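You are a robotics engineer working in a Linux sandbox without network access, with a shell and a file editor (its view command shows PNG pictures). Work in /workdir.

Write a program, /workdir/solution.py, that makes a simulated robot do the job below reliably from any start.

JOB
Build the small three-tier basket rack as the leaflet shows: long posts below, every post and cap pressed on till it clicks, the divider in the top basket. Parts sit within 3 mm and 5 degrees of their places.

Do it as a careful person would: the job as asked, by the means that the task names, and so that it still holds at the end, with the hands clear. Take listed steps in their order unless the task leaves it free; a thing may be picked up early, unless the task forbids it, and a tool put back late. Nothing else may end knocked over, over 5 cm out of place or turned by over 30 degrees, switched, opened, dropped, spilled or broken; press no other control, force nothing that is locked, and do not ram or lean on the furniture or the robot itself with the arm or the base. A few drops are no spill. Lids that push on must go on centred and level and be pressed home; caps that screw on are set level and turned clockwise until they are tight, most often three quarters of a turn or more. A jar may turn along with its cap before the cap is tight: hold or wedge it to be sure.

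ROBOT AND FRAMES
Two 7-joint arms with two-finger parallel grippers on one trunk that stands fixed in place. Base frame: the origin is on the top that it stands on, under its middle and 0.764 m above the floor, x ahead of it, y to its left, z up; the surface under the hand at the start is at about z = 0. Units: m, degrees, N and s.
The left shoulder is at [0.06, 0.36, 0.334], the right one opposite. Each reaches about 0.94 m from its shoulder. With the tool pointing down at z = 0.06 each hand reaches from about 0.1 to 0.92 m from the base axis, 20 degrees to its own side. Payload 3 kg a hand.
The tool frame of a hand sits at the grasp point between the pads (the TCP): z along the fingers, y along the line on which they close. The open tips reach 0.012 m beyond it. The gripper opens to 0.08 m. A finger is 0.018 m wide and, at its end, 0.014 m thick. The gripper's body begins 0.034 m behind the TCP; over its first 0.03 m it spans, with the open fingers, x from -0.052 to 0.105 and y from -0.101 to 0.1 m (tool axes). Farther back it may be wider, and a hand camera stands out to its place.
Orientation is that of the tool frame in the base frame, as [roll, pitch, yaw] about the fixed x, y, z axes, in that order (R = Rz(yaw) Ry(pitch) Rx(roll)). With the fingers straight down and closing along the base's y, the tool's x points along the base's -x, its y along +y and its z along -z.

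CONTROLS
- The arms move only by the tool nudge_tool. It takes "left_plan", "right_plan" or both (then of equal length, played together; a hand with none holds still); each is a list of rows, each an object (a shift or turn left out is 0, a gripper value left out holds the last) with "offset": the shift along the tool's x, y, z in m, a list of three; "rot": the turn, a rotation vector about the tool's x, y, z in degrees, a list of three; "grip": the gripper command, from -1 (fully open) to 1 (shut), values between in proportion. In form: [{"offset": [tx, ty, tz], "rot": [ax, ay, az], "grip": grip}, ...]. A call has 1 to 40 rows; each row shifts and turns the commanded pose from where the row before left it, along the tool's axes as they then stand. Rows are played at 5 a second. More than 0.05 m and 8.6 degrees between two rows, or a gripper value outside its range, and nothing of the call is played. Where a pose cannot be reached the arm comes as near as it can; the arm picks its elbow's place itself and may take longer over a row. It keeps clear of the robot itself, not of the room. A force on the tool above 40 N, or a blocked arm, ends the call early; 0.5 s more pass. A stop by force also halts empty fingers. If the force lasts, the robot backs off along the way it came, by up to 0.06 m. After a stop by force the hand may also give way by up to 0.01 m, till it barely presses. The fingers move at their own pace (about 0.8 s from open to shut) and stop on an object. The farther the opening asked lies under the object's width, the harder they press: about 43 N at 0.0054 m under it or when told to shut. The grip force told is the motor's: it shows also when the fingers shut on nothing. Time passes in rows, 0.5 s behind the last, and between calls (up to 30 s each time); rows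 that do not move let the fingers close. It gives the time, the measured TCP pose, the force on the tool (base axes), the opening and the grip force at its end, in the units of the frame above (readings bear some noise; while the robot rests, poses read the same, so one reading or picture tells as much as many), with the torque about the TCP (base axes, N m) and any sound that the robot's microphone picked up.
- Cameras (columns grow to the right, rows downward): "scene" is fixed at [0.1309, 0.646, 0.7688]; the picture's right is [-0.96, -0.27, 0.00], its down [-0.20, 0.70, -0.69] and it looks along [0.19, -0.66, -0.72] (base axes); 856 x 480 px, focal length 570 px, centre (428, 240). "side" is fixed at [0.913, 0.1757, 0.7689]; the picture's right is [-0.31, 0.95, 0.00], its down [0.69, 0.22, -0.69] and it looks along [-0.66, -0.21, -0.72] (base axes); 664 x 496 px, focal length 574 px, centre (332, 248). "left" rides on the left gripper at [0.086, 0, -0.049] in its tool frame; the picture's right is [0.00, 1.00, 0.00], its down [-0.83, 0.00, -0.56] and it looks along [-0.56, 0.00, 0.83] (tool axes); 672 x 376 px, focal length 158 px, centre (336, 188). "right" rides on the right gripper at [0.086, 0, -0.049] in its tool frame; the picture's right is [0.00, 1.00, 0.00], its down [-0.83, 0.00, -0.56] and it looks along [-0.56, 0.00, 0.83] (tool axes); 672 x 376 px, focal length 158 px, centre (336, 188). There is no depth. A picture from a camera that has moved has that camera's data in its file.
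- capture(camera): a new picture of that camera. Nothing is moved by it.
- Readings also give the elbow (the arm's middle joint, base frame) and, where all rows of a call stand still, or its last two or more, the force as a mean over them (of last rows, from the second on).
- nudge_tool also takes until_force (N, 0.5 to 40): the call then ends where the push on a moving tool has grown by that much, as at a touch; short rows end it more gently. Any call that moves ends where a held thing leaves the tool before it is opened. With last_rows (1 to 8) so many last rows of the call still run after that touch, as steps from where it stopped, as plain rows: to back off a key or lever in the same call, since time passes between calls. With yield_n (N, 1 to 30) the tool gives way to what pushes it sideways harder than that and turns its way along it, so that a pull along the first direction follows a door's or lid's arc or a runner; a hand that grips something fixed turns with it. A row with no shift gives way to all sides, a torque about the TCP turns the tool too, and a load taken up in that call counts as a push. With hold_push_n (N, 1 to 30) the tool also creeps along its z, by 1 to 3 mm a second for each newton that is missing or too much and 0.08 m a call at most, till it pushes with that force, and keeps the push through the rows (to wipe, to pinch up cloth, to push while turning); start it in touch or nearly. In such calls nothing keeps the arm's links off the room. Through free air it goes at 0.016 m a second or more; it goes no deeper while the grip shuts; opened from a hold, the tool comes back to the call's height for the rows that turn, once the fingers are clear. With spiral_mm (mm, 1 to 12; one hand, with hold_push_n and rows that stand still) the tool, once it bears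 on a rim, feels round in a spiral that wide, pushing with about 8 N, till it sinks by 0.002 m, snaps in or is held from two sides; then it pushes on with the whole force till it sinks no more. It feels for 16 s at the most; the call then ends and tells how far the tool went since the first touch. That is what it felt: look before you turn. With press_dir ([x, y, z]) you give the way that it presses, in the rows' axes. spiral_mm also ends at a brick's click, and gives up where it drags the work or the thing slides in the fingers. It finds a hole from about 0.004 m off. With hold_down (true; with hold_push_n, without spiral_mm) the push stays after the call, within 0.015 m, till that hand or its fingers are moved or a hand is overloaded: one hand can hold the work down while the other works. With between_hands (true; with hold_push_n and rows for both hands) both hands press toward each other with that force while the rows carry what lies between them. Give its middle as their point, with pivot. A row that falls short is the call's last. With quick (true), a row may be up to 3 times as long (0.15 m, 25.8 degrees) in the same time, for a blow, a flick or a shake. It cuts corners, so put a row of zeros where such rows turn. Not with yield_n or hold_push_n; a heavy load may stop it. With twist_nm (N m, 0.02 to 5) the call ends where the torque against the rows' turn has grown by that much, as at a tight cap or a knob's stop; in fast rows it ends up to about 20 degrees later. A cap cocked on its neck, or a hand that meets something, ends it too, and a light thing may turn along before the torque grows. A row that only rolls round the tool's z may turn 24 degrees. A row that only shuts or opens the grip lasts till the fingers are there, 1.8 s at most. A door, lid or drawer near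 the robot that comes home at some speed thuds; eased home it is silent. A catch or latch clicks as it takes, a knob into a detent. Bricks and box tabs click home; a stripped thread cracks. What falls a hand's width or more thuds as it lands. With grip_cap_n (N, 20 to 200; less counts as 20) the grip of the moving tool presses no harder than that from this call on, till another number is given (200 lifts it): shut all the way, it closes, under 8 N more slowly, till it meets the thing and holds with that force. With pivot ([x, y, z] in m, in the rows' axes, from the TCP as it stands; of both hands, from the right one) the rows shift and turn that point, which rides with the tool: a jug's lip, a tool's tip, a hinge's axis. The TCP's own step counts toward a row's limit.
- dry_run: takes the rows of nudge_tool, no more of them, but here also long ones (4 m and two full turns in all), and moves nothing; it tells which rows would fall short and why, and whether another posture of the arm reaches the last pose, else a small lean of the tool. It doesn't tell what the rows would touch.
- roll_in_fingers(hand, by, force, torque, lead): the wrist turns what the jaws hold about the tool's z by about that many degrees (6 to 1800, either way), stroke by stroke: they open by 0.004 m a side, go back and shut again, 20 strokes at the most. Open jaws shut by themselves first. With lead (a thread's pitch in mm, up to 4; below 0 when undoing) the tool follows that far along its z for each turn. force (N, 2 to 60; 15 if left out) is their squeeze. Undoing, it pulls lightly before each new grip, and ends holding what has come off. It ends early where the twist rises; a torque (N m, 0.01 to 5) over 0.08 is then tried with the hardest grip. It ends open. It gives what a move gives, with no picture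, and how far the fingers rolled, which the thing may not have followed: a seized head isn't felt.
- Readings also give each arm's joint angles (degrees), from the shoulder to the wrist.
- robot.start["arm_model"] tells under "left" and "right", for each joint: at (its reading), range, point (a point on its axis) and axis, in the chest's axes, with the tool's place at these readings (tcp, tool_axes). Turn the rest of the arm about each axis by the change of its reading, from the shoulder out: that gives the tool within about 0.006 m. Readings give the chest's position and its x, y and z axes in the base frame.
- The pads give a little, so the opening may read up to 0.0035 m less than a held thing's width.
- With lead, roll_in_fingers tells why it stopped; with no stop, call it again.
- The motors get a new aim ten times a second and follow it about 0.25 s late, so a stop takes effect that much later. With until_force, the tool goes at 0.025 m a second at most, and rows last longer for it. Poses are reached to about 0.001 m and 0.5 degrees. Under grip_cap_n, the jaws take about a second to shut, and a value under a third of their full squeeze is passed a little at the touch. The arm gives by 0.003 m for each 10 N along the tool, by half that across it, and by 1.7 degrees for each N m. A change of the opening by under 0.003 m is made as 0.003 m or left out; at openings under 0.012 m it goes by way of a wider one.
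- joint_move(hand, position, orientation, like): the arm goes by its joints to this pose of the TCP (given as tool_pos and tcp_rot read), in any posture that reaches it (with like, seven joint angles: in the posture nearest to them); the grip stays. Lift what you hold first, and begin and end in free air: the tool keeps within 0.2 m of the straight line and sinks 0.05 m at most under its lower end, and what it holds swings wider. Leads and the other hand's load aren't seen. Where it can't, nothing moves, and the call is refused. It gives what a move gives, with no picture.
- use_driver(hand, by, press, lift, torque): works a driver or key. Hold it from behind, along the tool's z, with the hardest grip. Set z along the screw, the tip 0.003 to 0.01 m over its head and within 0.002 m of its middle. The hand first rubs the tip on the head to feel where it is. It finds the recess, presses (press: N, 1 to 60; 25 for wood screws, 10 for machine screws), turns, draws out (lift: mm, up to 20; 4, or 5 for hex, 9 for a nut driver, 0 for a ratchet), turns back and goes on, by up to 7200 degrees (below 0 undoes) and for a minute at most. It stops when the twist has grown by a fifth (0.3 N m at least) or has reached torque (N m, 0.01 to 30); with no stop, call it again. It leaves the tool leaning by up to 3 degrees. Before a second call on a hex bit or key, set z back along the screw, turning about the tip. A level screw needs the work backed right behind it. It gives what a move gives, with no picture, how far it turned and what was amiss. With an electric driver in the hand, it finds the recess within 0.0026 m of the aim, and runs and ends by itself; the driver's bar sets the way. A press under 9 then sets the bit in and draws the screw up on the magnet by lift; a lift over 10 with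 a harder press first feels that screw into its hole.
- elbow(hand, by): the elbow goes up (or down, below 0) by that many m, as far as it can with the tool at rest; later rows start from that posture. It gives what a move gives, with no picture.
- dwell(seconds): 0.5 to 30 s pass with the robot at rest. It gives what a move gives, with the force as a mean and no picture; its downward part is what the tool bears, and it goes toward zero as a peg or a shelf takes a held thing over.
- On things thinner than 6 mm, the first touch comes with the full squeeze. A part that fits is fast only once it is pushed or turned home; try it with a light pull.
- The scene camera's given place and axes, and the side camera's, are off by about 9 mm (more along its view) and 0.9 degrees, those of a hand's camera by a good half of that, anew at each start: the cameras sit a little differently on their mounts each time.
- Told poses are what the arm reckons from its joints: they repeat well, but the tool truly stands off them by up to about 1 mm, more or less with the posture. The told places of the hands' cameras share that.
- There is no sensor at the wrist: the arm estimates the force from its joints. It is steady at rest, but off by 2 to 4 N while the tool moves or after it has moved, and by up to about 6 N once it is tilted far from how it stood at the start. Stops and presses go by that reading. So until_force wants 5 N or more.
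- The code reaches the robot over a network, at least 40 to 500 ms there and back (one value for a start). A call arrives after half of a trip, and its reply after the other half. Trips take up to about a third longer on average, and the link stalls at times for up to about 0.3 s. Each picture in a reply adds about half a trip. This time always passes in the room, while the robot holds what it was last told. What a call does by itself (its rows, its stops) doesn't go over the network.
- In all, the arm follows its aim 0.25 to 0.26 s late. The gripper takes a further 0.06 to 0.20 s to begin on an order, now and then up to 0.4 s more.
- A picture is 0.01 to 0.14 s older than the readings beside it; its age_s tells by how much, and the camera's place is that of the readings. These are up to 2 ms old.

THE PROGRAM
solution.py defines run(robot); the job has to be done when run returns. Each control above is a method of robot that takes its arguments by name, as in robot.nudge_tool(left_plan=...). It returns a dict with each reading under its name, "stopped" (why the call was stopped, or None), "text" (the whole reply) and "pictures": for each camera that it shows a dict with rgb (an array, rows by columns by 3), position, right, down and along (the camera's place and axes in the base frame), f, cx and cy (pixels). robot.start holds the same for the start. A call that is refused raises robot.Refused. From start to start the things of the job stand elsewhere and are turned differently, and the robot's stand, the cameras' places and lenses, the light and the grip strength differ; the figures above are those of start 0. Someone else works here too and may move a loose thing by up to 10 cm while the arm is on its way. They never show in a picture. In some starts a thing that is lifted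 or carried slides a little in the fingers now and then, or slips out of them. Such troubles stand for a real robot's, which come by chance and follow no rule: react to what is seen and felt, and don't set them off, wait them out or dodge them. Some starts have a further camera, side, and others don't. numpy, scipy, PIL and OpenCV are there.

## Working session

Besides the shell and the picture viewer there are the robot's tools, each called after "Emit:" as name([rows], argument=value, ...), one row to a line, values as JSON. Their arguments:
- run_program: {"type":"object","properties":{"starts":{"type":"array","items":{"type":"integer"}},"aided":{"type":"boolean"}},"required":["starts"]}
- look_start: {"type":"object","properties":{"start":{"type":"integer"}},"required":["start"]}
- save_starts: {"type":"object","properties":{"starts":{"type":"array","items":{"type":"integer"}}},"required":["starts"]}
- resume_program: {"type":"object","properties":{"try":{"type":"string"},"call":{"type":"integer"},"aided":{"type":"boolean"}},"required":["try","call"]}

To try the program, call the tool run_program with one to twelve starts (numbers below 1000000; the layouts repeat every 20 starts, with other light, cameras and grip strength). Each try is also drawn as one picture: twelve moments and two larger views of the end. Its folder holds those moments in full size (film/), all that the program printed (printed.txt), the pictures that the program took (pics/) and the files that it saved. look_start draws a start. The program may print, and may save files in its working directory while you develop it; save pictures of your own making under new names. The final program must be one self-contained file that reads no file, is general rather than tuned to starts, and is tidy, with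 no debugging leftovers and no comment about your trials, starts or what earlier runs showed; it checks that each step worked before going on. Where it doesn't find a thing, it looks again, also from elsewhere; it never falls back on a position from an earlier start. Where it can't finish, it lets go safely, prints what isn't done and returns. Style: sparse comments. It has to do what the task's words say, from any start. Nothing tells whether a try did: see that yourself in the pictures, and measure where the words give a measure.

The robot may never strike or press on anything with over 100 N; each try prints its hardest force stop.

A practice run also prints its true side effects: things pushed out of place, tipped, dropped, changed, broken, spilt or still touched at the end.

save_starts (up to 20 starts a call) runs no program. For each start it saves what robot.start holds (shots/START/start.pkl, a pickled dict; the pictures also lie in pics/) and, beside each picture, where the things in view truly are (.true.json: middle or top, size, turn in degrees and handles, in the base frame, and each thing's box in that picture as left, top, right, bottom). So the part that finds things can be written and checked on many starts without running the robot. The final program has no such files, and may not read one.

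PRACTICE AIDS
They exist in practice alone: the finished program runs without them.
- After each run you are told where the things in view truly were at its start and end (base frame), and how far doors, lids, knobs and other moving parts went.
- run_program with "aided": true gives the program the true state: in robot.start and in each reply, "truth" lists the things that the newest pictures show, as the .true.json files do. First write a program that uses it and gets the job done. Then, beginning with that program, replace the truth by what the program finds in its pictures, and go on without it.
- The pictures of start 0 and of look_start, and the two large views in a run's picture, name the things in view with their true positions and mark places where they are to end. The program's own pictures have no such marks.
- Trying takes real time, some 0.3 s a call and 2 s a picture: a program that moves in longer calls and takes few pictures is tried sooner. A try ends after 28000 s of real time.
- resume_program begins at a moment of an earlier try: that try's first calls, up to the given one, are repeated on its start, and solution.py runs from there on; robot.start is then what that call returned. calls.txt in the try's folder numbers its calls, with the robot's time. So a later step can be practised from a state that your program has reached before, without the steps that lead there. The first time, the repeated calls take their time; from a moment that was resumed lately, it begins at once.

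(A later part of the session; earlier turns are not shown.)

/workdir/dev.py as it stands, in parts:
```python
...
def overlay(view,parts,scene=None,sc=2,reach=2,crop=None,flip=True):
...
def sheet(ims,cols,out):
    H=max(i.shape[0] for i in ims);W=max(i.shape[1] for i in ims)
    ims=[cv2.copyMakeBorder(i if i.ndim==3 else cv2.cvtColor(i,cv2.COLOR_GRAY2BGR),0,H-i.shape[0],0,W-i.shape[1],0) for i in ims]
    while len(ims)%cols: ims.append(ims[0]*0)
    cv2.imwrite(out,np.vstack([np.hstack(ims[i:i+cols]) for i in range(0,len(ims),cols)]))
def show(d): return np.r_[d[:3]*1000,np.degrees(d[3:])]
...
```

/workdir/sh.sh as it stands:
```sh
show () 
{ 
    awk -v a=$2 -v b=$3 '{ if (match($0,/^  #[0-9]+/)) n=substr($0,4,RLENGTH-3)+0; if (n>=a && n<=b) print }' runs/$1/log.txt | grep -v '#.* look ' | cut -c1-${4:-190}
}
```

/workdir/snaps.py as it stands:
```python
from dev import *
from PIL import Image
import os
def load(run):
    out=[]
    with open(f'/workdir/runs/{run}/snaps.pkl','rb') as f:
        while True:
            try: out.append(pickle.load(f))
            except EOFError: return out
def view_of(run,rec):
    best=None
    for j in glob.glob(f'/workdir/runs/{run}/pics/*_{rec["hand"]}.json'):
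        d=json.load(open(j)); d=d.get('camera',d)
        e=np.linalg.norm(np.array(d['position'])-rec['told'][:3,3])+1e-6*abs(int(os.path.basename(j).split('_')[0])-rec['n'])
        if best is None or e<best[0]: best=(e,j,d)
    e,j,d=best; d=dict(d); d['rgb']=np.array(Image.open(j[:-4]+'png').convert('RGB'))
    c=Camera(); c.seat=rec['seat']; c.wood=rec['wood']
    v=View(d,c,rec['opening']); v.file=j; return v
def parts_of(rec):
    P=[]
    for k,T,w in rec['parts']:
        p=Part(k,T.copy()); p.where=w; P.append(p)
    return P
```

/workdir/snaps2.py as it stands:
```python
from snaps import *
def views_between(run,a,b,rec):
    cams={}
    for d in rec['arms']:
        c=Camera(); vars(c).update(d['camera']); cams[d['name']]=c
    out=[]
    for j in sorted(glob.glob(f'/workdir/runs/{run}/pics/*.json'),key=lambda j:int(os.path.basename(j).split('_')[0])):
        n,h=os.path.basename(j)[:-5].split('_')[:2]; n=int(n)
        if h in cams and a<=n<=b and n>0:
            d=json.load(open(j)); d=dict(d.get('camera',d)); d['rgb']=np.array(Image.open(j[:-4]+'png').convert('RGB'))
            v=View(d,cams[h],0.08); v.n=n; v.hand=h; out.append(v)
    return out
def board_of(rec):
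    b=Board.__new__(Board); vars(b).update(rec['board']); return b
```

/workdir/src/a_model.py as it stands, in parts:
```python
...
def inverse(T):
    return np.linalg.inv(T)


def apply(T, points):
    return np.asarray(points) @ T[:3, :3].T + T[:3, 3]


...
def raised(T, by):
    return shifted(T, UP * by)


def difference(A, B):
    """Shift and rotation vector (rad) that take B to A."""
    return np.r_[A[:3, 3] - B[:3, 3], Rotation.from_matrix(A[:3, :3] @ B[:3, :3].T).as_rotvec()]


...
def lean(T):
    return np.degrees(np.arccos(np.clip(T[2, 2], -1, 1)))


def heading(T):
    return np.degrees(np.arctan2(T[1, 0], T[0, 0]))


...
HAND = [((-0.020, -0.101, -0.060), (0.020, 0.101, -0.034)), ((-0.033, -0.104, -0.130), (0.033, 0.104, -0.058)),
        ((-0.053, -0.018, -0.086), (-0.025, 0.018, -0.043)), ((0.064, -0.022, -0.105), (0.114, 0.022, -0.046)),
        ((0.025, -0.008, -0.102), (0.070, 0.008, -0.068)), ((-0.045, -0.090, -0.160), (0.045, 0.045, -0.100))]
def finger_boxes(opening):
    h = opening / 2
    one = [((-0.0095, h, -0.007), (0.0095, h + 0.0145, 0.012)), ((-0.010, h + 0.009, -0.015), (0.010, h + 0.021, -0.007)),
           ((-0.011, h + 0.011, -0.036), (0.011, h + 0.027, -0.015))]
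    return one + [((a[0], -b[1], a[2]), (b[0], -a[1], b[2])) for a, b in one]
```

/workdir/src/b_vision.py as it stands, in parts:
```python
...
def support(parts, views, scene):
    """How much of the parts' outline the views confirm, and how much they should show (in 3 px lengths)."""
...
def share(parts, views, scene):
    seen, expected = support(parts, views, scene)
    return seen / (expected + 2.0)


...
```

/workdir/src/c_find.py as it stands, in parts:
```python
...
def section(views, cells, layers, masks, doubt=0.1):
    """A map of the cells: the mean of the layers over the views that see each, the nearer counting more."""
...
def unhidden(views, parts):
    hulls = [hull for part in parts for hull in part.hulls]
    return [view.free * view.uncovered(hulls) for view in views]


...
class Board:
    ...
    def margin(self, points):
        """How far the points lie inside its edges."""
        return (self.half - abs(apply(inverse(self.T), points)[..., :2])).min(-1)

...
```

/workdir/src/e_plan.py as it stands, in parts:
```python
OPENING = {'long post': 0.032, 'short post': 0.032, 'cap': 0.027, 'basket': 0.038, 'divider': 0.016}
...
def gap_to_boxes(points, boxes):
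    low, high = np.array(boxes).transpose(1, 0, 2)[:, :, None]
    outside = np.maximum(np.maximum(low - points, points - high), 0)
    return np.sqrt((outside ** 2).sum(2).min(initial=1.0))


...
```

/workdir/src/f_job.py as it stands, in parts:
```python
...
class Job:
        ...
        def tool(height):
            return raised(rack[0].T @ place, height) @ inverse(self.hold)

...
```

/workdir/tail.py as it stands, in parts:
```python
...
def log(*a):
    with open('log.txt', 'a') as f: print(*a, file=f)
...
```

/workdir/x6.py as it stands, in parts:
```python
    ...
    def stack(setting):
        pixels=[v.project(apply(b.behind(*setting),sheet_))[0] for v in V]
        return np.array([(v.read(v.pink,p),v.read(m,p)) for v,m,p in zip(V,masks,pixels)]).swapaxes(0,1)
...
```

```bash
cd /workdir; . ./sh.sh; show 021_start45 566 600 220; show 021_start45 137 153 160;  cat runs/021_start45/printed.txt | tail -20 | cut -c1-300
```

```text
  #566 t924 l6 [258.2 109.6 267.1] F[ 0.9 -1.2 -2. ] w31.9   
  rack [314.2  21.8  60.5] 90.1 lean 0.1 share 0.69 views 1
  mounted short post clicked True rack [314.2  21.8  60.5] 90.1
take basket [ 411.1 -225.7   32.9] left cost 4.2 yaw 90 pitch 8
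  #568 t928 l11 [292.2 -19.6 240.9] F[ 0.2 -0.6  0.2] w37.8  [ 48  -9  10 142   6  50 -86] 
  #569 t931 l10 [ 321.5 -134.7  217.4] F[ 1.   0.2 -1.3] w37.8  [  50   14   14  116   -7   59 -137] 
  #570 t933 l10 [ 351.5 -250.5  193.8] F[-1.1 -0.5  2.3] w37.8  [  52   34   18   92  -27   62 -187] 
  #571 t935 l5 [ 351.4 -250.9   81.3] F[0.4 0.7 0.1] w37.8   
  #573 t936 l1 [ 352.8 -250.7   73.1] F[0.2 1.7 1. ] w37.8   
  #574 t939 l9 [ 352.8 -250.5   38.5] F[0.3 0.  1.5] w37.8 u9  
  #575 t940 l1 [ 351.7 -251.5   38.7] F[1.  0.3 1.1] w37.8   
  #576 t941 l1 [ 351.7 -251.4   38.4] F[0.8 0.4 1.4] w2.9   
  #577 t942 l3 [ 351.9 -251.3   68.1] F[ 2.3 -1.2 -1.7] w2.9   
mount 
  #578 t945 l9 [ 352.5 -251.1  319.9] F[0.4 0.5 0.1] w2.9  [  52   27   20   84  -23   76 -192] 
  #579 t948 l13 [ 323.5 -111.7  319.8] F[ 1.6 -1.4 -0.5] w2.9  [  48    7   13  109    1   77 -115] 
  #580 t952 l12 [296.7  15.4 319.8] F[ 1.6 -3.2 -0.1] w2.9  [ 43 -21   8 143  19  61 -50] 
  #581 t953 l2 [296.7  15.4 316.5] F[ 2.4 -2.3  1.2] w2.9   
  sight hold change [ 0.1 -0.3  0.1 -0.8 -0.9  0.3]
  rack [313.9  21.4  60.5] 90.1 lean 0.1 share 0.83 views 1
  #583 t955 l4 [372.2  47.5 293.2] F[-0.4 -2.2  2.1] w2.9   
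  #584 t956 l3 [372.6  47.2 246.5] F[ 2.2 -0.1  9.4] w6.4   
  #585 t957 l1 [371.8  47.6 242.6] F[1.  0.4 9.2] w6.6   
TROUBLE in mount: the basket is not in the fingers
back_off 
  #587 t959 l4 [369.5  47.2 278.2] F[ 1.8 -0.9 -3.1] w2.9   
  #588 t960 l4 [367.1  45.2 353.7] F[ 2.1  0.4 -0.1] w80.1   
  #589 t961 l1 [371.7  47.3 356.4] F[ 0.4 -1.   0.8] w80.1   
  #590 t964 l10 [370.1  46.8 363.5] F[ 1.5 -0.6 -0.4] w80.1  [ 28 -24  15 139  12  60  10] 
  #591 t967 l9 [369.2  46.5 369.3] F[-1.1 -0.8  0.5] w80.1  [ 17 -22  26 134  10  67  66] 
  #592 t968 ljoint_move [369.2  46.6 369.3] F[-1.4 -0.6  2.1] w80.1  [ 34 -20  11 134   4  66  72] 
  #593 t969 l2 [369.5  47.  370.3] F[-1.5 -0.4  1.5] w80.1   
  #595 t972 l9 [369.5  47.3 370. ] F[ 1.  -2.2  0.7] w80.1  [ 41 -20   4 134   2  66  14] 
  #596 t974 l9 [369.9  47.3 369.9] F[-2.2 -1.9  1.1] w80.1  [ 51 -20  -5 134  -2  66 -43] 
  #597 t976 ljoint_move [369.4  47.3 369.9] F[-1.7 -1.2  0.8] w80.1  [ 35 -21  10 134   4  66 -48] 
  #598 t977 l2 [369.4  47.3 370. ] F[-1.7 -1.   0.7] w80.1   
  #600 t980 l9 [369.7  47.3 369.6] F[-0.4 -0.4  0.9] w80.1  [  43  -20    2  134    1   66 -106] 
  #137 t254 r4 [460.   79.7  65.6] F[-0.9  1.8  1.2] w27.5   
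take cap [442.3 -67.5  20.8] left cost 3.0 yaw -69 pitch -10
  #139 t285 r4 [459.6  80.3 136.3] F[-0.9  0.2  1. ] w27.5   
  #140 t288 r13 [ 427.7 -283.8  327.8] F[-1.2  2.2 -1.2] w27.5  [ 14 -30  -2 149  -2  61   9] 
  #141 t291 r12 [ 399.4 -618.   502.5] F[0.7 1.8 1.2] w27.5  [ -6 -26 -24 118 -11  86   3] 
  #142 t292 r1 [ 399.4 -619.9  499.4] F[0.9 1.5 1.2] w27.5   
  #143 t294 rjoint_move [ 399.3 -619.7  498.9] F[-0.6  1.2  1. ] w27.5  [-26 -24  -9 118  -3  85  -4] 
  #144 t295 rjoint_move [ 399.3 -619.8  499.3] F[-0.9  1.4  1.1] w27.5  [ -3 -27 -27 118 -12  86   4] 
  #145 t299 l13 [421.  261.1 311.3] F[0.9 1.9 1.5] w27.3  [ 22 -26  -6 147  -3  64  -3] 
  #146 t300 ljoint_move [421.  261.2 311.4] F[1.2 0.7 0.9] w27.3  [ 12 -26   4 147   1  64  -7] 
  #147 t303 l12 [440.1 -67.7 138.7] F[-1.   0.3  0.1] w27.3  [ 31  25  19 114 -14  52 -10] 
  #148 t304 l4 [440.3 -67.5  58. ] F[ 1.3 -0.5  0.3] w27.3   
  #150 t306 l1 [441.7 -68.2  50.3] F[ 2.  -0.5  0.6] w27.3   
  #151 t308 l5 [442.1 -67.3  33.4] F[1.4 0.1 2.3] w27.3 u9  stopped in row 5 (left hand): the force on the tool changed by as much as was asked; the commanded p
TROUBLE in take: the fingers met something at the cap
back_off 
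  #152 t309 l4 [441.4 -67.2  73.1] F[ 1.8 -1.5 -1.9] w27.3   
  #153 t311 l3 [441.2 -67.  138.1] F[ 0.   1.5 -3.4] w80.1   
Looking again: the fingers met something at the cap.
Looking again: the basket is not in the fingers.
Looking again: no basket is within reach.
Looking again: no basket is within reach.
Looking again: no basket is within reach.
Looking again: no basket is within reach.
Looking again: no basket is within reach.
~~~^^^^^^^^^^^^^^^^^
  File "solution.py", line 822, in line
    return self.play([displaced(self.aim, error * s) for s in np.arange(1, n + 1) / n], **options)
           ~~~~~~~~~^^^^^^^^^^^^^^^^^^^^^^^^^^^^^^^^^^^^^^^^^^^^^^^^^^^^^^^^^^^^^^^^^^^^^^^^^^^^^^
  File "solution.py", line 809, in play
    reply = self.link.call('nudge_tool', **{f'{self.name}_plan': rows}, **options)
  File "solution.py", line 1687, in call
    if r['time'] > 1650: raise RuntimeError('development time limit')
                         ^^^^^^^^^^^^^^^^^^^^^^^^^^^^^^^^^^^^^^^^^^^^
RuntimeError: development time limit

cpu 229 calls 973
```

```bash
cd /workdir; . ./sh.sh; show 021_start57 767 818 150 | grep -v " l1 \[" 
```

```text
  #767 t1175 l6 [ 363.2 -155.7  268.9] F[-0.2  0.6 -0.5] w32.0   
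  rack [307.1 -71.6  60.3] 92.1 lean 0.3 share 0.79 views 1
  mounted short post clicked True rack [307.1 -71.6  60.3] 92.1
take short post [ 251.9 -384.4   50.4] left cost 2.8 yaw -162 pitch 0
  #769 t1180 l9 [ 252.3 -384.8  188.7] F[0.3 1.2 1. ] w32.0  [ 51  59  44  62 -38  73 -71] 
  #770 t1182 l4 [ 252.3 -384.6  117.8] F[1.2 0.7 1.5] w32.0   
  #773 t1187 l12 [ 251.6 -383.5   63.7] F[-0.2  0.2  0.5] w32.0 u9  
  #775 t1190 l3 [ 251.6 -383.2   94.4] F[0.7 0.8 0.7] w15.0   
mount 
  #776 t1192 l5 [ 251.8 -383.4  230.3] F[-0.5 -0.3  0.2] w15.0   
  #777 t1195 l14 [247.1  12.8 232.1] F[ 0.6  0.2 -0.8] w15.0  [-55  38 116 152 -43  56  34] 
  #778 t1200 ljoint_move [247.2  13.3 232.2] F[ 1.5 -0.8 -1.3] w15.0  [ 48 -18  14 154   7  44  -3] 
  #779 t1201 l2 [247.1  13.1 232.1] F[ 1.6 -1.4 -1.1] w15.0   
  sight hold change [ 0.4  1.8  1.9 -0.3  0.4  0. ]
  rack [302.9 -69.7  60.3] 88.6 lean 0.0 share 0.13 views 1
TROUBLE in mount: the rack is no longer where it was
back_off 
  #781 t1203 l4 [247.8  12.9 272.5] F[0.9 0.2 0.3] w15.0   
  #782 t1206 l13 [310.4  12.3 260. ] F[-0.2  0.3  0.4] w15.0  [ 29 -16  25 146   9  49  78] 
  #783 t1208 ljoint_move [310.4  12.4 260. ] F[0.  0.2 0.6] w15.0  [ 40 -15  15 146   5  49  81] 
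  #784 t1209 l2 [310.4  12.4 260. ] F[0.  0.2 0.6] w15.0   
  sight hold change [ 0.8  0.8 -6.5 -0.4  1.  -0. ]
  #786 t1212 l9 [310.1  12.2 259.8] F[ 0.7  0.6 -0.3] w15.0  [ 46 -15   8 147   3  48  23] 
  #787 t1215 l9 [309.9  11.9 259.6] F[ 0.3  0.5 -0.2] w15.0  [ 55 -15   0 147   0  48 -35] 
  #788 t1216 ljoint_move [309.8  11.8 259.7] F[0. 1. 0.] w15.0  [ 42 -15  13 146   4  48 -39] 
  #789 t1217 l2 [310.7  12.4 259.5] F[-0.3  0.7 -0.1] w15.0   
  sight hold change [ 2.4 -0.2 -3.6 -0.3  2.6 -0. ]
  #791 t1220 l9 [310.5  12.9 259.1] F[ 0.8  0.6 -0.3] w14.7  [ 49 -15   6 147   2  48 -97] 
  #792 t1223 l9 [310.6  12.8 259.8] F[-0.1  1.9  0.6] w14.7  [  56  -15   -1  147    0   48 -155] 
  #793 t1224 ljoint_move [310.4  12.5 259.8] F[0.9 0.6 1.1] w14.7  [  42  -15   12  146    4   48 -159] 
  #794 t1225 l2 [310.5  12.6 259.9] F[0.9 0.6 1.1] w14.7   
  sight hold change [ 2.3 -0.6  0.7  0.2  2.3 -0.1]
update 
  rack [303.5 -69.4  59.7] 88.3 lean 0.2 share 0.05 views 3
  rack [353.5 -50.9  59.9] 77.6 lean 0.3 share 0.63 views 3
  rack [353.1 -50.7  59.9] -102.5 lean 0.4 share 0.49 views 3
  rack [437.6 337.7  60.7] 99.1 lean 0.2 share 0.13 views 3
  rack [437.6 335.3  61.1] -80.5 lean 0.4 share 0.11 views 3
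mount 
  #796 t1231 l10 [313.1  29.1 242.2] F[0.8 1.6 0.4] w14.7  [ 34 -15  18 149  11  47 -99] 
  #797 t1234 l10 [316.7  46.1 223.9] F[ 0.8 -1.7  0.4] w14.7  [ 26 -19  26 156  19  36 -39] 
  #798 t1236 ljoint_move [316.8  46.1 223.9] F[ 0.9 -0.7 -0.8] w14.7  [ 40 -17  10 157  11  35 -33] 
  #799 t1237 l2 [316.8  46.1 224. ] F[ 0.9 -0.7 -0.7] w14.7   
  sight hold change [ 1.   0.5  0.2 -0.3  1.1  0. ]
  rack [353.1 -49.3  60. ] 77.8 lean 0.3 share 0.77 views 1
  #809 t1248 l14 [316.2  46.  205.2] F[1.2 1.2 1.3] w14.7 u6  
  sight hold change [ 1.1  0.2  0.  -0.2  1.2  0. ]
  rack [352.8 -49.4  60.2] 77.7 lean 0.5 share 0.77 views 1
  #811 t1251 l6 [315.2  46.4 196.8] F[ 1.3  0.9 -0.1] w14.7 u5  
let_go 
  #817 t1258 l6 [315.3  46.4 262.1] F[ 0.4  0.  -1.5] w31.7   
  rack [353.2 -49.6  59.9] 77.7 lean 0.3 share 0.61 views 1
  mounted short post clicked False rack [353.2 -49.6  59.9] 77.7
take short post [ 255.1 -234.    50.9] left cost 2.0 yaw -155 pitch 0
```

```bash
cd /workdir; cat > y2.py <<'E'
from snaps2 import *
run=sys.argv[1]; R=load(run); ims=[]
for n in map(int,sys.argv[2:]):
    r=[r for r in R if r['n']==n][0]; v=view_of(run,r); P=parts_of(r)
    ims.append(overlay(v,P,P,sc=1))
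sheet(ims,2,'v/y2.png')
E
python3 - <<'E'
import sys; sys.path.insert(0,'/workdir')
from snaps import *
print([(r['n'],r['tag']) for r in load('021_start45') if 560<r['n']<620])
E
python3 y2.py 021_start45 582 586
```

```text
[(567, 'mount'), (572, 'take'), (582, 'sight'), (586, 'mount trouble'), (586, 'back_off'), (605, 'update')]
```

View /workdir/v/y2.png

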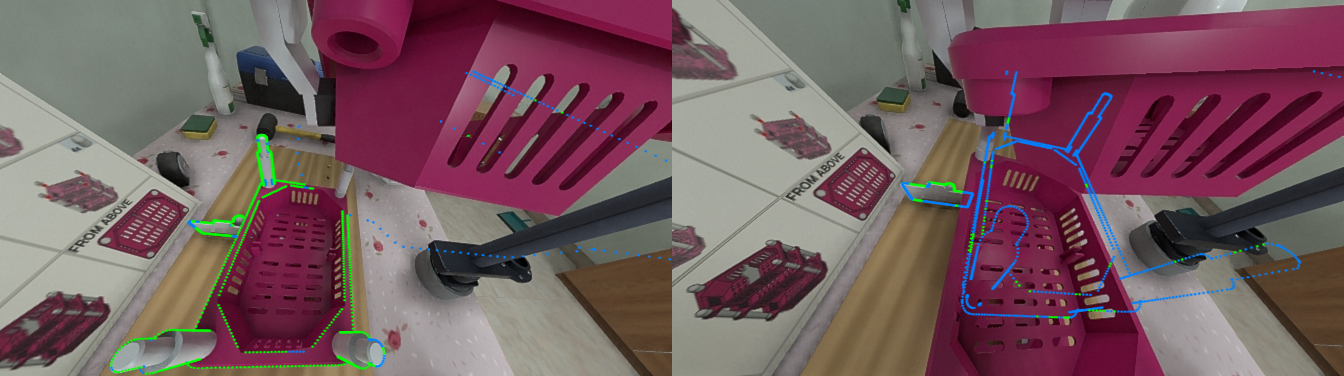

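```bash
cd /workdir; python3 - <<'E'
import sys; sys.path.insert(0,'/workdir')
from snaps import *
for run,a,b in (('021_start57',770,812),('021_start49',515,600),('021_start47',977,1060)):
    print(run,[(r['n']) for r in load(run) if a<r['n']<b and r['tag']=='sight'])
E
. ./sh.sh;  show 021_start49 527 562 150 | grep -v " l1 \[" 
```

```text
021_start57 [780, 785, 790, 795, 800, 810]
021_start49 [530, 542, 550, 557, 565, 570, 576, 582, 591, 597]
021_start47 [992, 1003, 1015, 1025, 1028, 1032]
  #527 t917 l8 [259.9 -18.4 310.2] F[-2.7 -1.7 -1.5] w15.0   
  #528 t919 l8 [257.3 107.5 310. ] F[-1.6 -2.  -2.5] w15.0   
  #529 t921 l4 [257.6 107.8 230.9] F[-2.3 -0.1 -1.6] w15.0   
  sight hold change [ 0.5  0.3 -0.7 -0.  -0.8 -0. ]
  rack [310.   18.4  60. ] 88.1 lean 0.0 share 0.82 views 1
  #539 t933 l14 [258.5 107.4 214.4] F[ 0.2 -1.2 -0.6] w15.0 u6  stopped in row 12 (left hand): the force on the tool changed by as much as was asked; 
  #540 t934 l5 [258.3 107.5 234.1] F[-1.3 -0.4 -2.8] w15.0   
  #541 t936 l2 [258.3 107.6 230.3] F[-1.1 -1.7 -1.2] w15.0   
  sight hold change [ 1.5  0.  -1.3 -0.  -0.2 -0. ]
  rack [309.9  18.4  60. ] 88.2 lean 0.1 share 0.80 views 1
  #547 t943 l14 [258.5 106.8 214.5] F[-1.  -0.4  0.1] w15.0 u6  stopped in row 8 (left hand): the force on the tool changed by as much as was asked; t
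  #548 t945 l5 [258.4 107.  234.5] F[-1.1 -2.  -2.6] w15.0   
  #549 t946 l2 [258.5 107.1 229.4] F[-1.3 -1.7 -2.6] w15.0   
  sight hold change [ 1.2 -0.  -1.   0.  -0.2  0. ]
  rack [309.8  18.6  60. ] 88.2 lean 0.1 share 0.82 views 1
  #554 t951 l14 [259.9 105.2 216.2] F[-0.5 -1.1 -1.6] w15.0 u6  stopped in row 4 (left hand): the force on the tool changed by as much as was asked; t
  #555 t953 l5 [259.7 105.5 235.6] F[-1.5 -1.2 -2.5] w15.0   
  #556 t954 l2 [258.8 107.2 227.9] F[-0.7 -1.9 -0.2] w15.0   
  sight hold change [ 1.5  0.  -1.  -0.   0.1 -0. ]
  rack [309.8  18.4  60. ] 88.1 lean 0.1 share 0.82 views 1
TROUBLE in mount: the left hand met something
back_off 
  #561 t960 l4 [258.5 106.7 251.7] F[-0.5 -1.7 -2.8] w15.0   
  #562 t963 l14 [315.  107.3 257.8] F[-0.8 -0.5 -1.3] w15.0  [ 27 -29  18 158  12  50  65] 
```

```bash
cd /workdir; cat > y1.py <<'E'
from snaps import *
ims=[]
for a in sys.argv[1:]:
    run,ns=a.split(':'); R=load(run)
    for n in map(int,ns.split(',')):
        r=[r for r in R if r['n']==n][0]; v=view_of(run,r); P=parts_of(r); held=[p for p in P if p.where=='held']
        h=held[0]; c=apply(v.tool,(0,0,0.008))
        T=inverse(v.tool)@h.T
        print(n,'foot in tool',(T[:3,3]*1000).round(1),'axis',T[:3,2].round(3),'world lean',round(lean(h.T),1),'tool pitch',round(np.degrees(np.arcsin(-v.tool[2,0])),1),'share',round(share([h],[v],P),2))
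        ims.append(overlay(v,[p for p in P if p.where!='loose'],P,sc=3,crop=(c,60)))
sheet(ims,4,'v/y1.png')
E
python3 y1.py 021_start57:780,785,810 021_start49:530,557 021_start57:221,288 021_start47:992
```

```text
780 foot in tool [ 1.   1.8 56.2] axis [-0.01 -0.01 -1.  ] world lean 0.6 tool pitch 0.7 share 0.26
785 foot in tool [ 1.8  2.6 49.7] axis [-0.03 -0.01 -1.  ] world lean 1.6 tool pitch 0.2 share 0.34
810 foot in tool [ 8.5  2.5 47. ] axis [-0.15 -0.02 -0.99] world lean 1.5 tool pitch 7.3 share 0.45
530 foot in tool [-26.1   0.3  45.9] axis [ 0.51 -0.   -0.86] world lean 0.7 tool pitch -30.1 share 0.71
557 foot in tool [-21.8   0.3  42.7] axis [ 0.52 -0.   -0.86] world lean 0.1 tool pitch -31.1 share 0.89
221 foot in tool [-25.6   0.7  69.2] axis [ 0.36 -0.01 -0.93] world lean 0.6 tool pitch -20.4 share 0.75
288 foot in tool [-21.5   0.3  65.7] axis [ 0.36 -0.   -0.93] world lean 0.3 tool pitch -21.7 share 0.92
992 foot in tool [ 3.8  0.4 19.7] axis [-0.18 -0.   -0.98] world lean 0.2 tool pitch 10.5 share 0.39
```

View /workdir/v/y1.png

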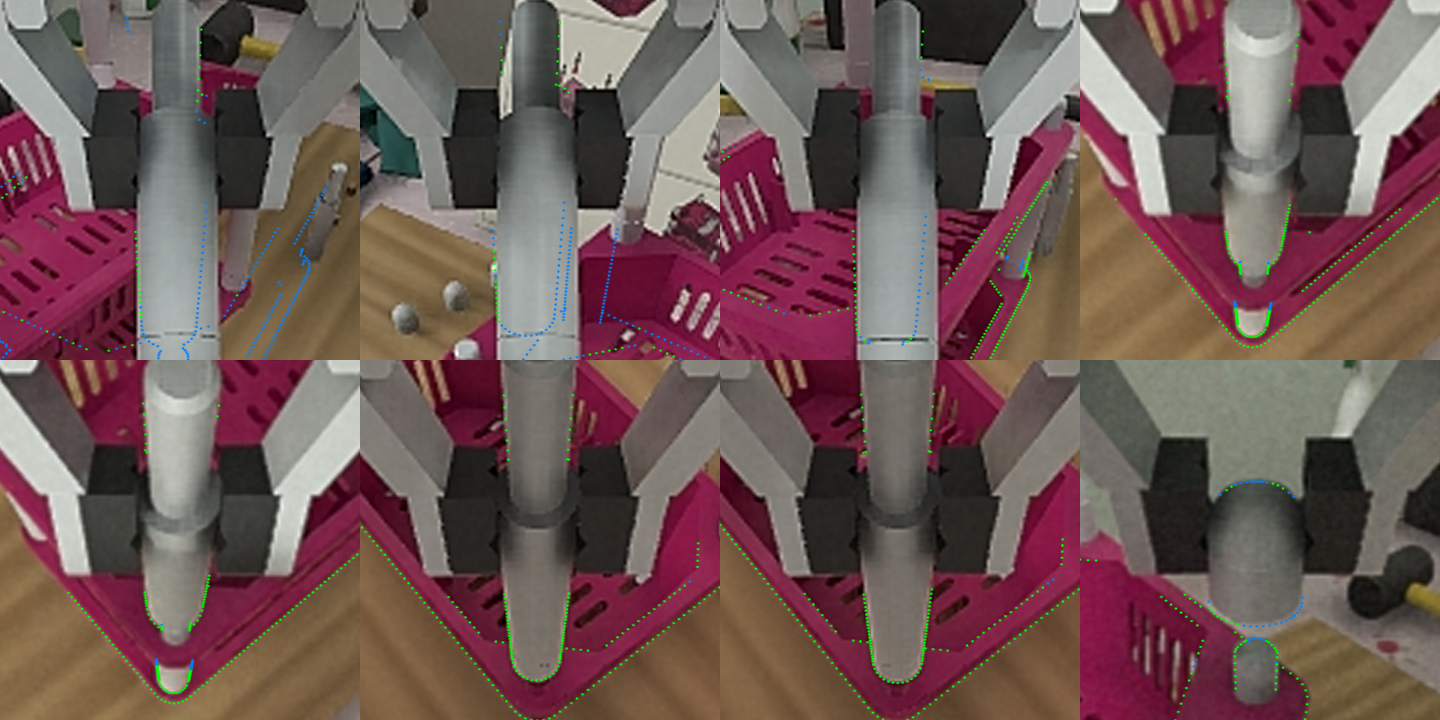

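```bash
cd /workdir; python3 - <<'E'
import re,glob,numpy as np
rows=[]
for d in sorted(glob.glob('runs/021_*')+glob.glob('runs/019_*')):
    L=[l for l in open(d+'/log.txt') if l.startswith('  #') and ' look ' not in l]
    def J(l):
        m=re.findall(r'\[([^\]]*)\]',l)
        return np.array(m[2].split(),float) if len(m)>2 and len(m[2].split())==7 else None
    def P(l): return np.array(re.findall(r'\[([^\]]*)\]',l)[0].split(),float)
    for z,a,b in zip(L,L[1:],L[2:]):
        if 'joint_move' in b and J(a) is not None and 'joint_move' not in a:
            dq=J(b)-J(a); sw=abs(dq[0]+dq[2]*np.cos(np.radians(J(a)[1])))
            rows.append((abs(dq).max(),d[5:],a.split()[0],a.split()[2],P(z).round(),P(a).round(),J(a),J(b)))
rows.sort(key=lambda r:-r[0])
print(len(rows),[ (t,sum(r[0]>t for r in rows)) for t in (15,20,30,40,60)])
for r in rows[:14]: print(*r)
E
. ./sh.sh; show 021_start43 96 104 130; show 021_start43 428 441 130;  show 021_start52 530 549 150 | grep -v "joint_move"
```

```text
1326 [(15, np.int64(315)), (20, np.int64(128)), (30, np.int64(18)), (40, np.int64(5)), (60, np.int64(3))]
103.0 021_start57 #777 l14 [ 252. -383.  230.] [247.  13. 232.] [-55.  38. 116. 152. -43.  56.  34.] [ 48. -18.  14. 154.   7.  44.  -3.]
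66.0 021_start56 #726 r13 [ 461. -200.  272.] [ 335. -156.  272.] [ 88. -65. -63. 160. -42.  60. -46.] [ 31. -34.  -3. 162.  24.  51. -96.]
62.0 021_start56 #571 l9 [218.  60. 267.] [ 264. -122.  231.] [  -6.   36.   81.  120.  -36.   70. -120.] [  49.    9.   19.  122.   -3.   60. -144.]
48.0 021_start47 #464 r13 [ 249. -152.  335.] [ 271. -151.  334.] [ 85. -55. -31. 157. -32.  78. -61.] [ 37. -48.  11. 160.   2.  68. -92.]
41.0 021_start52 #331 r12 [408. 198. 172.] [434. 220. 172.] [ 78.  31. -22. 110.  25.  23. -18.] [ 43.  29.  14. 110. -16.  22.   9.]
40.0 021_start53 #806 r11 [ 510. -269.  275.] [ 422. -169.  275.] [ 64. -32. -43. 157.  -7.  37. -53.] [ 26. -24.  -3. 156.  25.  40. -76.]
37.0 021_start47 #805 l13 [ 258. -378.  228.] [253.  25. 230.] [ 12. -29.  51. 154.  29.  48. -25.] [ 46. -20.  14. 156.   7.  43.  -8.]
37.0 021_start52 #854 l12 [514. 184. 273.] [379. 142. 272.] [ 64. -36. -38. 162. -10.  36. -43.] [ 32. -29.  -1. 161.  24.  38. -68.]
34.0 021_start42 #402 r10 [ 409. -481.  318.] [ 397. -621.  500.] [-36. -24.  -2. 118.  -1.  85.  -7.] [ -2. -28. -28. 118. -13.  87.   4.]
33.0 021_start49 #821 l12 [460. 241. 295.] [248. -66. 294.] [ 16. -10.  47. 130.  11.  66.  14.] [ 49.  -7.  15. 130.   6.  66.  18.]
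33.0 021_start52 #657 l15 [396. 262. 255.] [364.   7. 255.] [  3. -11.  46. 140.  11.  49. -60.] [ 36.  -8.  13. 140.   2.  48. -54.]
32.0 021_start42 #118 l11 [424. 450. 386.] [398. 618. 502.] [-34. -24.  -2. 118.  -1.  86.  -6.] [ -2. -28. -27. 118. -12.  87.   4.]
32.0 021_start45 #169 l11 [397. 398. 395.] [399. 620. 498.] [-35. -24.  -2. 119.  -1.  85.  -7.] [ -3. -27. -26. 118. -12.  86.   4.]
32.0 021_start47 #772 l9 [ 259. -327.  178.] [ 363. -149.  231.] [  13.   21.   49.  115.  -20.   53. -118.] [  43.   15.   17.  116.   -6.   50. -128.]
  #96 t186 rjoint_move [ 399.3 -620.   499.4] F[ 0.  -0.9  1. ] w80.0  [ -3 -27 -27 118 -12  86   4] 
  #97 t189 l13 [412.1 261.  311.7] F[ 3.6 -3.9 -0.5] w26.6  [ 21 -28  -5 149  -3  64  -3] 
  #98 t190 ljoint_move [412.2 261.3 311.9] F[ 3.6 -3.  -1.1] w26.6  [ 13 -28   3 149   1  64  -6] 
  #99 t193 l12 [422.6 -67.7 137.1] F[ 2.7 -1.3 -1.3] w26.6  [ 32  24  19 117 -14  51  -8] 
  #100 t195 l4 [423.4 -68.   56.6] F[ 2.6 -0.4  0.4] w26.6   
  #102 t196 l1 [422.8 -67.8  49.3] F[ 1.5 -1.6  1.4] w26.6   
  #103 t199 l6 [422.3 -67.2  32.3] F[ 1.8 -0.5  0.7] w26.6 u9  stopped in row 6 (left hand): the force on the tool changed by as m
TROUBLE in take: the fingers met something at the cap
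back_off 
  #104 t200 l4 [422.8 -67.1  72. ] F[ 3.1 -2.6 -0.4] w26.6   
  #428 t702 r1 [423.6 -68.5  31.7] F[-0.3  0.6  1.4] w26.8   
  #429 t703 r1 [423.6 -68.6  31.5] F[0.  0.2 1.5] w17.6   
  #430 t704 r3 [422.9 -68.5  62.1] F[-0.7 -1.4  0.3] w17.6   
put_down 
  #431 t706 r4 [423.3 -69.  149.7] F[-0.3  0.6  0. ] w17.6   
  #432 t707 r2 [419.6 -99.7 149.6] F[-0.7  1.4  0.4] w17.6   
  #433 t709 r4 [419.8 -99.7  55.4] F[-0.2 -0.9  1.2] w17.6   
  sight hold change [ 0. -0. -0. -0. -0. -0.]
  #435 t710 r2 [419.8 -99.5  50.5] F[0.1 0.1 1.5] w17.6   
  #436 t712 r5 [419.6 -99.8  33.9] F[-0.4 -0.3  1.1] w17.6 u8  
  #437 t714 r6 [ 419.8 -100.1   31.5] F[ 0.1 -0.3  0.5] w17.6 u5  stopped in row 6 (right hand): the force on the tool changed by 
let_go 
  #438 t715 r1 [ 419.9 -100.1   31.5] F[ 0.2 -0.3  0.7] w17.6   
  #439 t716 r1 [ 419.9 -100.1   31.5] F[ 0.2 -0.3  0.6] w26.8   
  #440 t718 r3 [ 419.7 -100.4   66.5] F[0.1 0.1 0. ] w26.8   
TROUBLE in put_down: the cap does not rest where it was put
back_off 
  sight hold change [-0.2 -0.8  0.5  0.2  0.1  0.1]
  #531 t731 l14 [370.1  43.3 219.7] F[ 1.3  0.6 -1. ] w2.9 u5  stopped in row 4 (left hand): the force on the tool changed by as much as was asked; th
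let_go 
  #532 t732 l1 [370.1  43.3 219.6] F[ 1.4  0.4 -1.1] w2.9   
  #533 t733 l1 [370.1  43.3 219.6] F[ 1.5  0.5 -0.3] w38.0   
  #534 t734 l5 [370.   43.4 272.4] F[-0.3 -0.3 -1.2] w38.0   
  #535 t737 l10 [369.9  43.5 271. ] F[-1.2 -0.8  0.8] w80.0  [ 24 -17  21 147  14  44   9] 
  #537 t740 l9 [369.8  43.5 270.4] F[-1.7 -3.4 -0.7] w80.0  [ 26 -14  19 143   6  50  71] 
  #539 t742 l2 [369.7  43.5 270.4] F[-0.7 -0.1  0.3] w80.0   
  #541 t745 l9 [369.8  43.4 270. ] F[-2.1 -1.7  0.2] w80.0  [ 41 -13   5 143   1  50  14] 
  #542 t747 l9 [369.7  43.3 269.9] F[-0.2 -3.   0.6] w80.0  [ 46 -13  -1 143   0  50 -44] 
  #544 t749 l2 [370.6  42.9 269.6] F[-2.1 -2.4  0.6] w80.0   
  #546 t752 l9 [370.8  43.1 269.5] F[-1.5 -1.3  1.7] w80.0  [  41  -13    4  143    1   50 -106] 
  #547 t754 l9 [370.4  42.8 269.7] F[-0.8 -0.9  0.3] w80.0  [  47  -13   -2  143    0   50 -164] 
  #549 t756 l2 [369.9  42.9 269.5] F[ 2.  -2.4  0.3] w80.0   
```

```bash
cd /workdir; python3 - <<'E'
import sys; sys.path.insert(0,'/workdir')
from snaps import *
for run,z in (('021_start43',0.0323),('021_start45',0.0334)):
    r=[r for r in load(run) if r['tag']=='take trouble'][0]; P=parts_of(r)
    T=r['arms'][0]['aim']; print(run,r['n'],(T[:3,3]*1000).round(1))
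    for p in P:
        L=apply(inverse(T),apply(p.T,p.shape.skin))
        g=gap_to_boxes(L,HAND); gf=gap_to_boxes(L,finger_boxes(0.027))
        if min(g,gf)<0.03:
            print('  ',p.kind,(p.middle*1000).round(),round(heading(p.T)),'gap hand',round(g*1000,1),'fingers',round(gf*1000,1),'highest in tool',(L[L[:,2].argmin()]*1000).round(1))
print([(r['n'],r['tag']) for r in load('021_start43') if 410<r['n']<450])
print([(r['n'],r['tag']) for r in load('021_start52') if 520<r['n']<640])
E
python3 y2.py 021_start43 101 441; grep -n "apart\|  rack" runs/021_start52/log.txt | sed -n 28,40p
```

```text
021_start43 101 [421.9 -67.9  32.3]
   footed basket [310.  20.  44.] 90 gap hand 4.0 fingers 7.3 highest in tool [ 25.1 -50.9 -35.9]
   basket [ 409. -226.   32.] 90 gap hand 7.7 fingers 28.6 highest in tool [-242.2  -63.2  -65.9]
   divider [449. -41.  36.] 0 gap hand 6.3 fingers 3.4 highest in tool [ 14.6  44.3 -27.7]
   cap [422. -68.  21.] 0 gap hand 34.3 fingers 4.0 highest in tool [-1.6  1.6  0.3]
021_start45 149 [442.9 -67.2  33.5]
   footed basket [311.  20.  43.] 90 gap hand 9.6 fingers 24.5 highest in tool [ 30.5 -69.8 -32.8]
   basket [ 411. -226.   32.] 90 gap hand 8.4 fingers 30.1 highest in tool [-240.3  -67.6  -64.3]
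   divider [451. -41.  35.] 0 gap hand 9.6 fingers 3.2 highest in tool [ 21.3  26.2 -24.5]
   cap [442. -68.  21.] 0 gap hand 35.6 fingers 3.2 highest in tool [-1.1  0.5  1.6]
[(414, 'put_down'), (424, 'take'), (434, 'sight'), (434, 'let_go'), (441, 'put_down trouble'), (441, 'back_off')]
[(522, 'sight'), (530, 'sight'), (530, 'let_go'), (550, 'mount trouble'), (550, 'back_off'), (571, 'update'), (626, 'update'), (626, 'find'), (626, 'update'), (637, 'take trouble'), (637, 'back_off')]
586:  rack [312.1  18.1  59.5] 89.1 lean 1.4 share 0.83 views 1
601:  rack [312.1  18.1  60.6] 89.1 lean 0.0 share 0.81 views 1
621:  rack [312.2  18.4  60.8] 89.2 lean 0.1 share 0.85 views 1
656:  rack [312.6  18.   61.3] 89.5 lean 0.1 share 0.64 views 3
681:  rack [312.9  18.5  61.6] 89.4 lean 0.2 share 0.32 views 3
682:  rack [304.5  19.8  61.2] 93.1 lean 0.2 share 0.19 views 3
683:  rack [304.5  19.8  61.3] -86.9 lean 0.2 share 0.19 views 3
684:  rack [472.2 495.7  60.7] 7.0 lean 0.1 share 0.14 views 3
685:  rack [472.2 495.7  60.7] -173.0 lean 0.1 share 0.14 views 3
742:  rack [312.4  18.6  62.6] 89.4 lean 0.1 share 0.32 views 17
743:  rack [312.7  18.6  62.7] 89.4 lean 0.2 share 0.32 views 17
744:  rack [312.7  18.6  62.7] -90.6 lean 0.2 share 0.32 views 17
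746:  note adopt basket apart 1.8 [ 0.4  0.  -1.5 -0.1 -0.1]
```

View /workdir/v/y2.png

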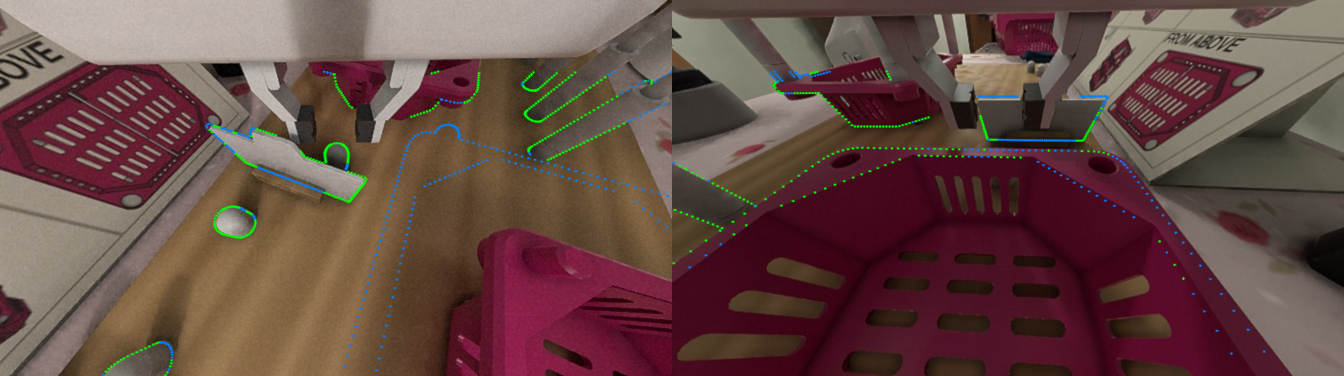

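```bash
cd /workdir; python3 - <<'E'
import sys; sys.path.insert(0,'/workdir')
from snaps2 import *
import glob
def depth(L,b):
    lo,hi=np.array(b); d=np.minimum(L-lo,hi-L).min(1); return d.max()
out=[]
for d in sorted(glob.glob('runs/021_*')+glob.glob('runs/019_*')+glob.glob('runs/018_*')):
    run=d[5:]
    try: R=load(run)
    except OSError: continue
    for r in R:
        if r['tag'] in('take','take trouble') and r['arm']:
            P=parts_of(r); a=[a for a in r['arms'] if a['name']==r['arm']][0]; T=raised(a['aim'],-0.03 if r['tag']=='take' else 0)
            held=[p for p in P if p.where=='held']; k=held[0].kind if held else 'cap'
            L=apply(inverse(T),np.vstack([apply(p.T,p.shape.skin) for p in P if p.where!='held' and np.linalg.norm(p.middle-T[:3,3])>0.012]))
            h=OPENING[k]/2
            link=max(depth(L,((-0.016,h+0.011,-0.036),(0.016,h+0.027,-0.015))),depth(L,((-0.016,-h-0.027,-0.036),(0.016,-h-0.011,-0.015))))
            back=depth(L,((-0.053,-0.018,-0.086),(-0.02,0.018,-0.034)))
            out.append((run,r['n'],r['tag'],k,round(link*1000,1),round(back*1000,1),round(gap_to_boxes(L,HAND)*1000,1),round(gap_to_boxes(L,finger_boxes(2*h))*1000,1)))
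print(len(out))
for o in out:
    if o[4]>-2 or o[5]>-3 or o[7]<4: print(o)
run='021_start52'; r=[r for r in load(run) if r['n']==550][0]
import os; print(sorted(int(f.split('_')[0]) for f in os.listdir(f'runs/{run}/pics') if f.endswith('png') and 530<int(f.split('_')[0])<600))
E
```

```text
300
('018_start14', 122, 'take', 'cap', np.float64(-10.7), np.float64(2.9), np.float64(0.1), np.float64(18.4))
('018_start14', 170, 'take', 'cap', np.float64(-0.3), np.float64(-26.7), np.float64(8.0), np.float64(2.1))
('019_start7', 91, 'take', 'cap', np.float64(-2.1), np.float64(-21.1), np.float64(7.8), np.float64(2.6))
('019_start7', 117, 'take', 'cap', np.float64(-14.9), np.float64(1.1), np.float64(7.4), np.float64(20.5))
('019_start7', 161, 'take', 'cap', np.float64(-1.1), np.float64(0.5), np.float64(6.3), np.float64(3.6))
('021_start43', 101, 'take trouble', 'cap', np.float64(0.6), np.float64(-1.5), np.float64(4.0), np.float64(3.4))
('021_start43', 735, 'take', 'cap', np.float64(-8.5), np.float64(-27.5), np.float64(27.5), np.float64(3.7))
('021_start45', 149, 'take trouble', 'cap', np.float64(-1.4), np.float64(-2.2), np.float64(8.4), np.float64(3.2))
('021_start47', 119, 'take', 'cap', np.float64(-16.6), np.float64(0.7), np.float64(6.7), np.float64(20.9))
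('021_start47', 213, 'take', 'cap', np.float64(-14.1), np.float64(-6.1), np.float64(6.5), np.float64(3.7))
('021_start47', 238, 'take', 'cap', np.float64(-0.4), np.float64(0.5), np.float64(6.2), np.float64(2.9))
('021_start47', 682, 'take', 'cap', np.float64(-6.1), np.float64(3.0), np.float64(3.1), np.float64(12.1))
('021_start53', 128, 'take', 'cap', np.float64(-15.8), np.float64(-0.2), np.float64(5.6), np.float64(20.8))
('021_start53', 724, 'take', 'cap', np.float64(-9.1), np.float64(-28.1), np.float64(28.1), np.float64(3.5))
('021_start57', 626, 'take', 'cap', np.float64(-13.1), np.float64(-32.1), np.float64(12.9), np.float64(2.5))
('021_start57', 651, 'take', 'cap', np.float64(3.6), np.float64(-32.4), np.float64(3.0), np.float64(1.4))
('021_start58', 100, 'take', 'cap', np.float64(-16.9), np.float64(2.2), np.float64(6.3), np.float64(23.1))
[533, 539, 553, 558, 568, 571, 580, 590, 595]
```

```bash
cd /workdir; python3 - <<'E'
import sys; sys.path.insert(0,'/workdir')
from snaps2 import *
run='021_start52'; R=load(run); r=[r for r in R if r['n']==626 and r['tag']=='find'][0]; P=parts_of(r)
vs=views_between(run,550,572,r); print([v.n for v in vs])
top=max((p for p in P if p.kind=='basket'),key=lambda p:p.T[2,3])
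for v in vs: print(v.n,support([top],[v],P),support([p for p in P if p.where=='rack' and p is not top],[v],P))
sheet([overlay(v,P,P,sc=1) for v in vs[:4]],2,'v/y2.png')
r=[r for r in R if r['tag']=='let_go' and r['n']==530][0]; b=[p for p in parts_of(r) if p.kind=='basket'][-1]; print(show(difference(b.T,top.T)))
for p in parts_of(r): 
    if p.kind=='basket': print(p.where,show(difference(p.T,top.T)))
E
```

```text
[553, 558, 568, 571]
553 (np.float64(0.0), np.float64(7.529134096173838)) (np.float64(52.74221925353494), np.float64(89.61469547211021))
558 (np.float64(0.0), np.float64(0.0)) (np.float64(6.138601579027964), np.float64(22.28799033296163))
568 (np.float64(2.4778780962150657), np.float64(166.68978683125664)) (np.float64(14.352569257654352), np.float64(27.641130778547186))
571 (np.float64(21.10340089387182), np.float64(108.3058897235982)) (np.float64(131.86426256666894), np.float64(205.39777002330095))
[  0.64  -0.79  14.92   0.3    0.09 179.95]
rack [  0.2   -0.23 -71.82  -0.04   0.18  -0.18]
loose [  0.64  -0.79  14.92   0.3    0.09 179.95]
```

View /workdir/v/y2.png

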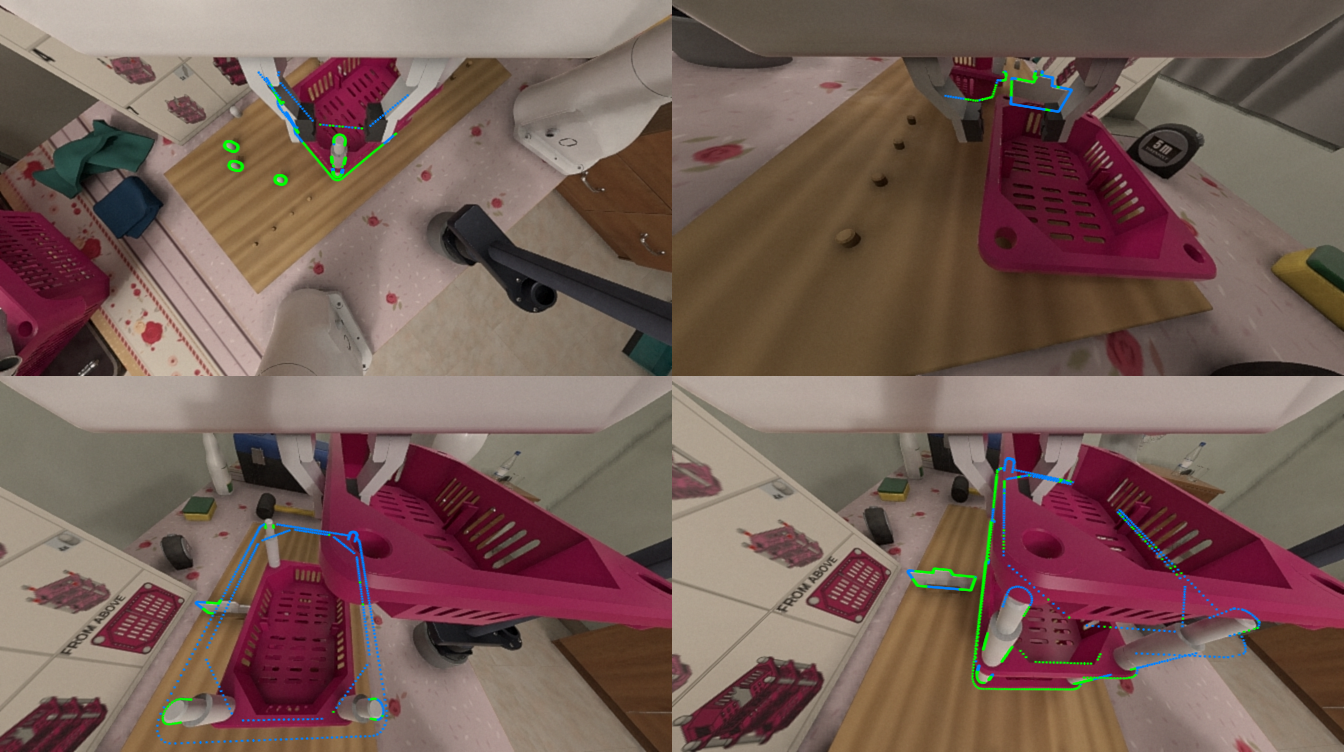

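```bash
cd /workdir; cp -r src src_bak_ctx6; python3 - <<'E'
import sys; sys.path.insert(0,'/workdir')
from snaps2 import *
ims=[]
G=np.stack(np.meshgrid(np.arange(0.7,-0.04,-0.002),np.arange(0.6,-0.6,-0.002),[0.0],indexing='ij'),-1)[:,:,0]
for s in (40,41,43,45,47,49):
    run=f'021_start{s}'; r=[r for r in load(run) if r['tag']=='first_survey'][0]
    vs=views_between(run,1,135,r)[:19]; P=parts_of(r); b=board_of(r)
    m=unhidden(vs,P)
    im=np.stack([section(vs,G,[v.rgb[...,c] for v in vs],m,1e-3) for c in (2,1,0)],-1)
    im=np.clip(im*1.3,0,255).astype(np.uint8); im[(abs(b.margin(G))<0.0012)]=(0,255,0); im[(abs(b.margin(G)+0.1)<0.001)]=(255,255,0)
    ims.append(im); print(s,(b.T[:3,3]*1000).round(),round(heading(b.T),1),b.half,(b.leaflet[:3,3]*1000).round())
sheet(ims,2,'v/y2.png')
E
```

```text
40 [345.  20.   9.] 0.0 [0.17 0.38] [540.  20.   0.]
41 [342. -54.   9.] -0.4 [0.17 0.38] [547. -56.   0.]
43 [345.  20.   9.] 0.0 [0.17 0.38] [536.  20.   0.]
45 [346.  18.   9.] 0.0 [0.17 0.38] [538.  18.   0.]
47 [341. -60.   9.] 0.4 [0.17 0.38] [541. -58.   0.]
49 [346.  20.   9.] 0.0 [0.17 0.38] [532.  20.   0.]
```

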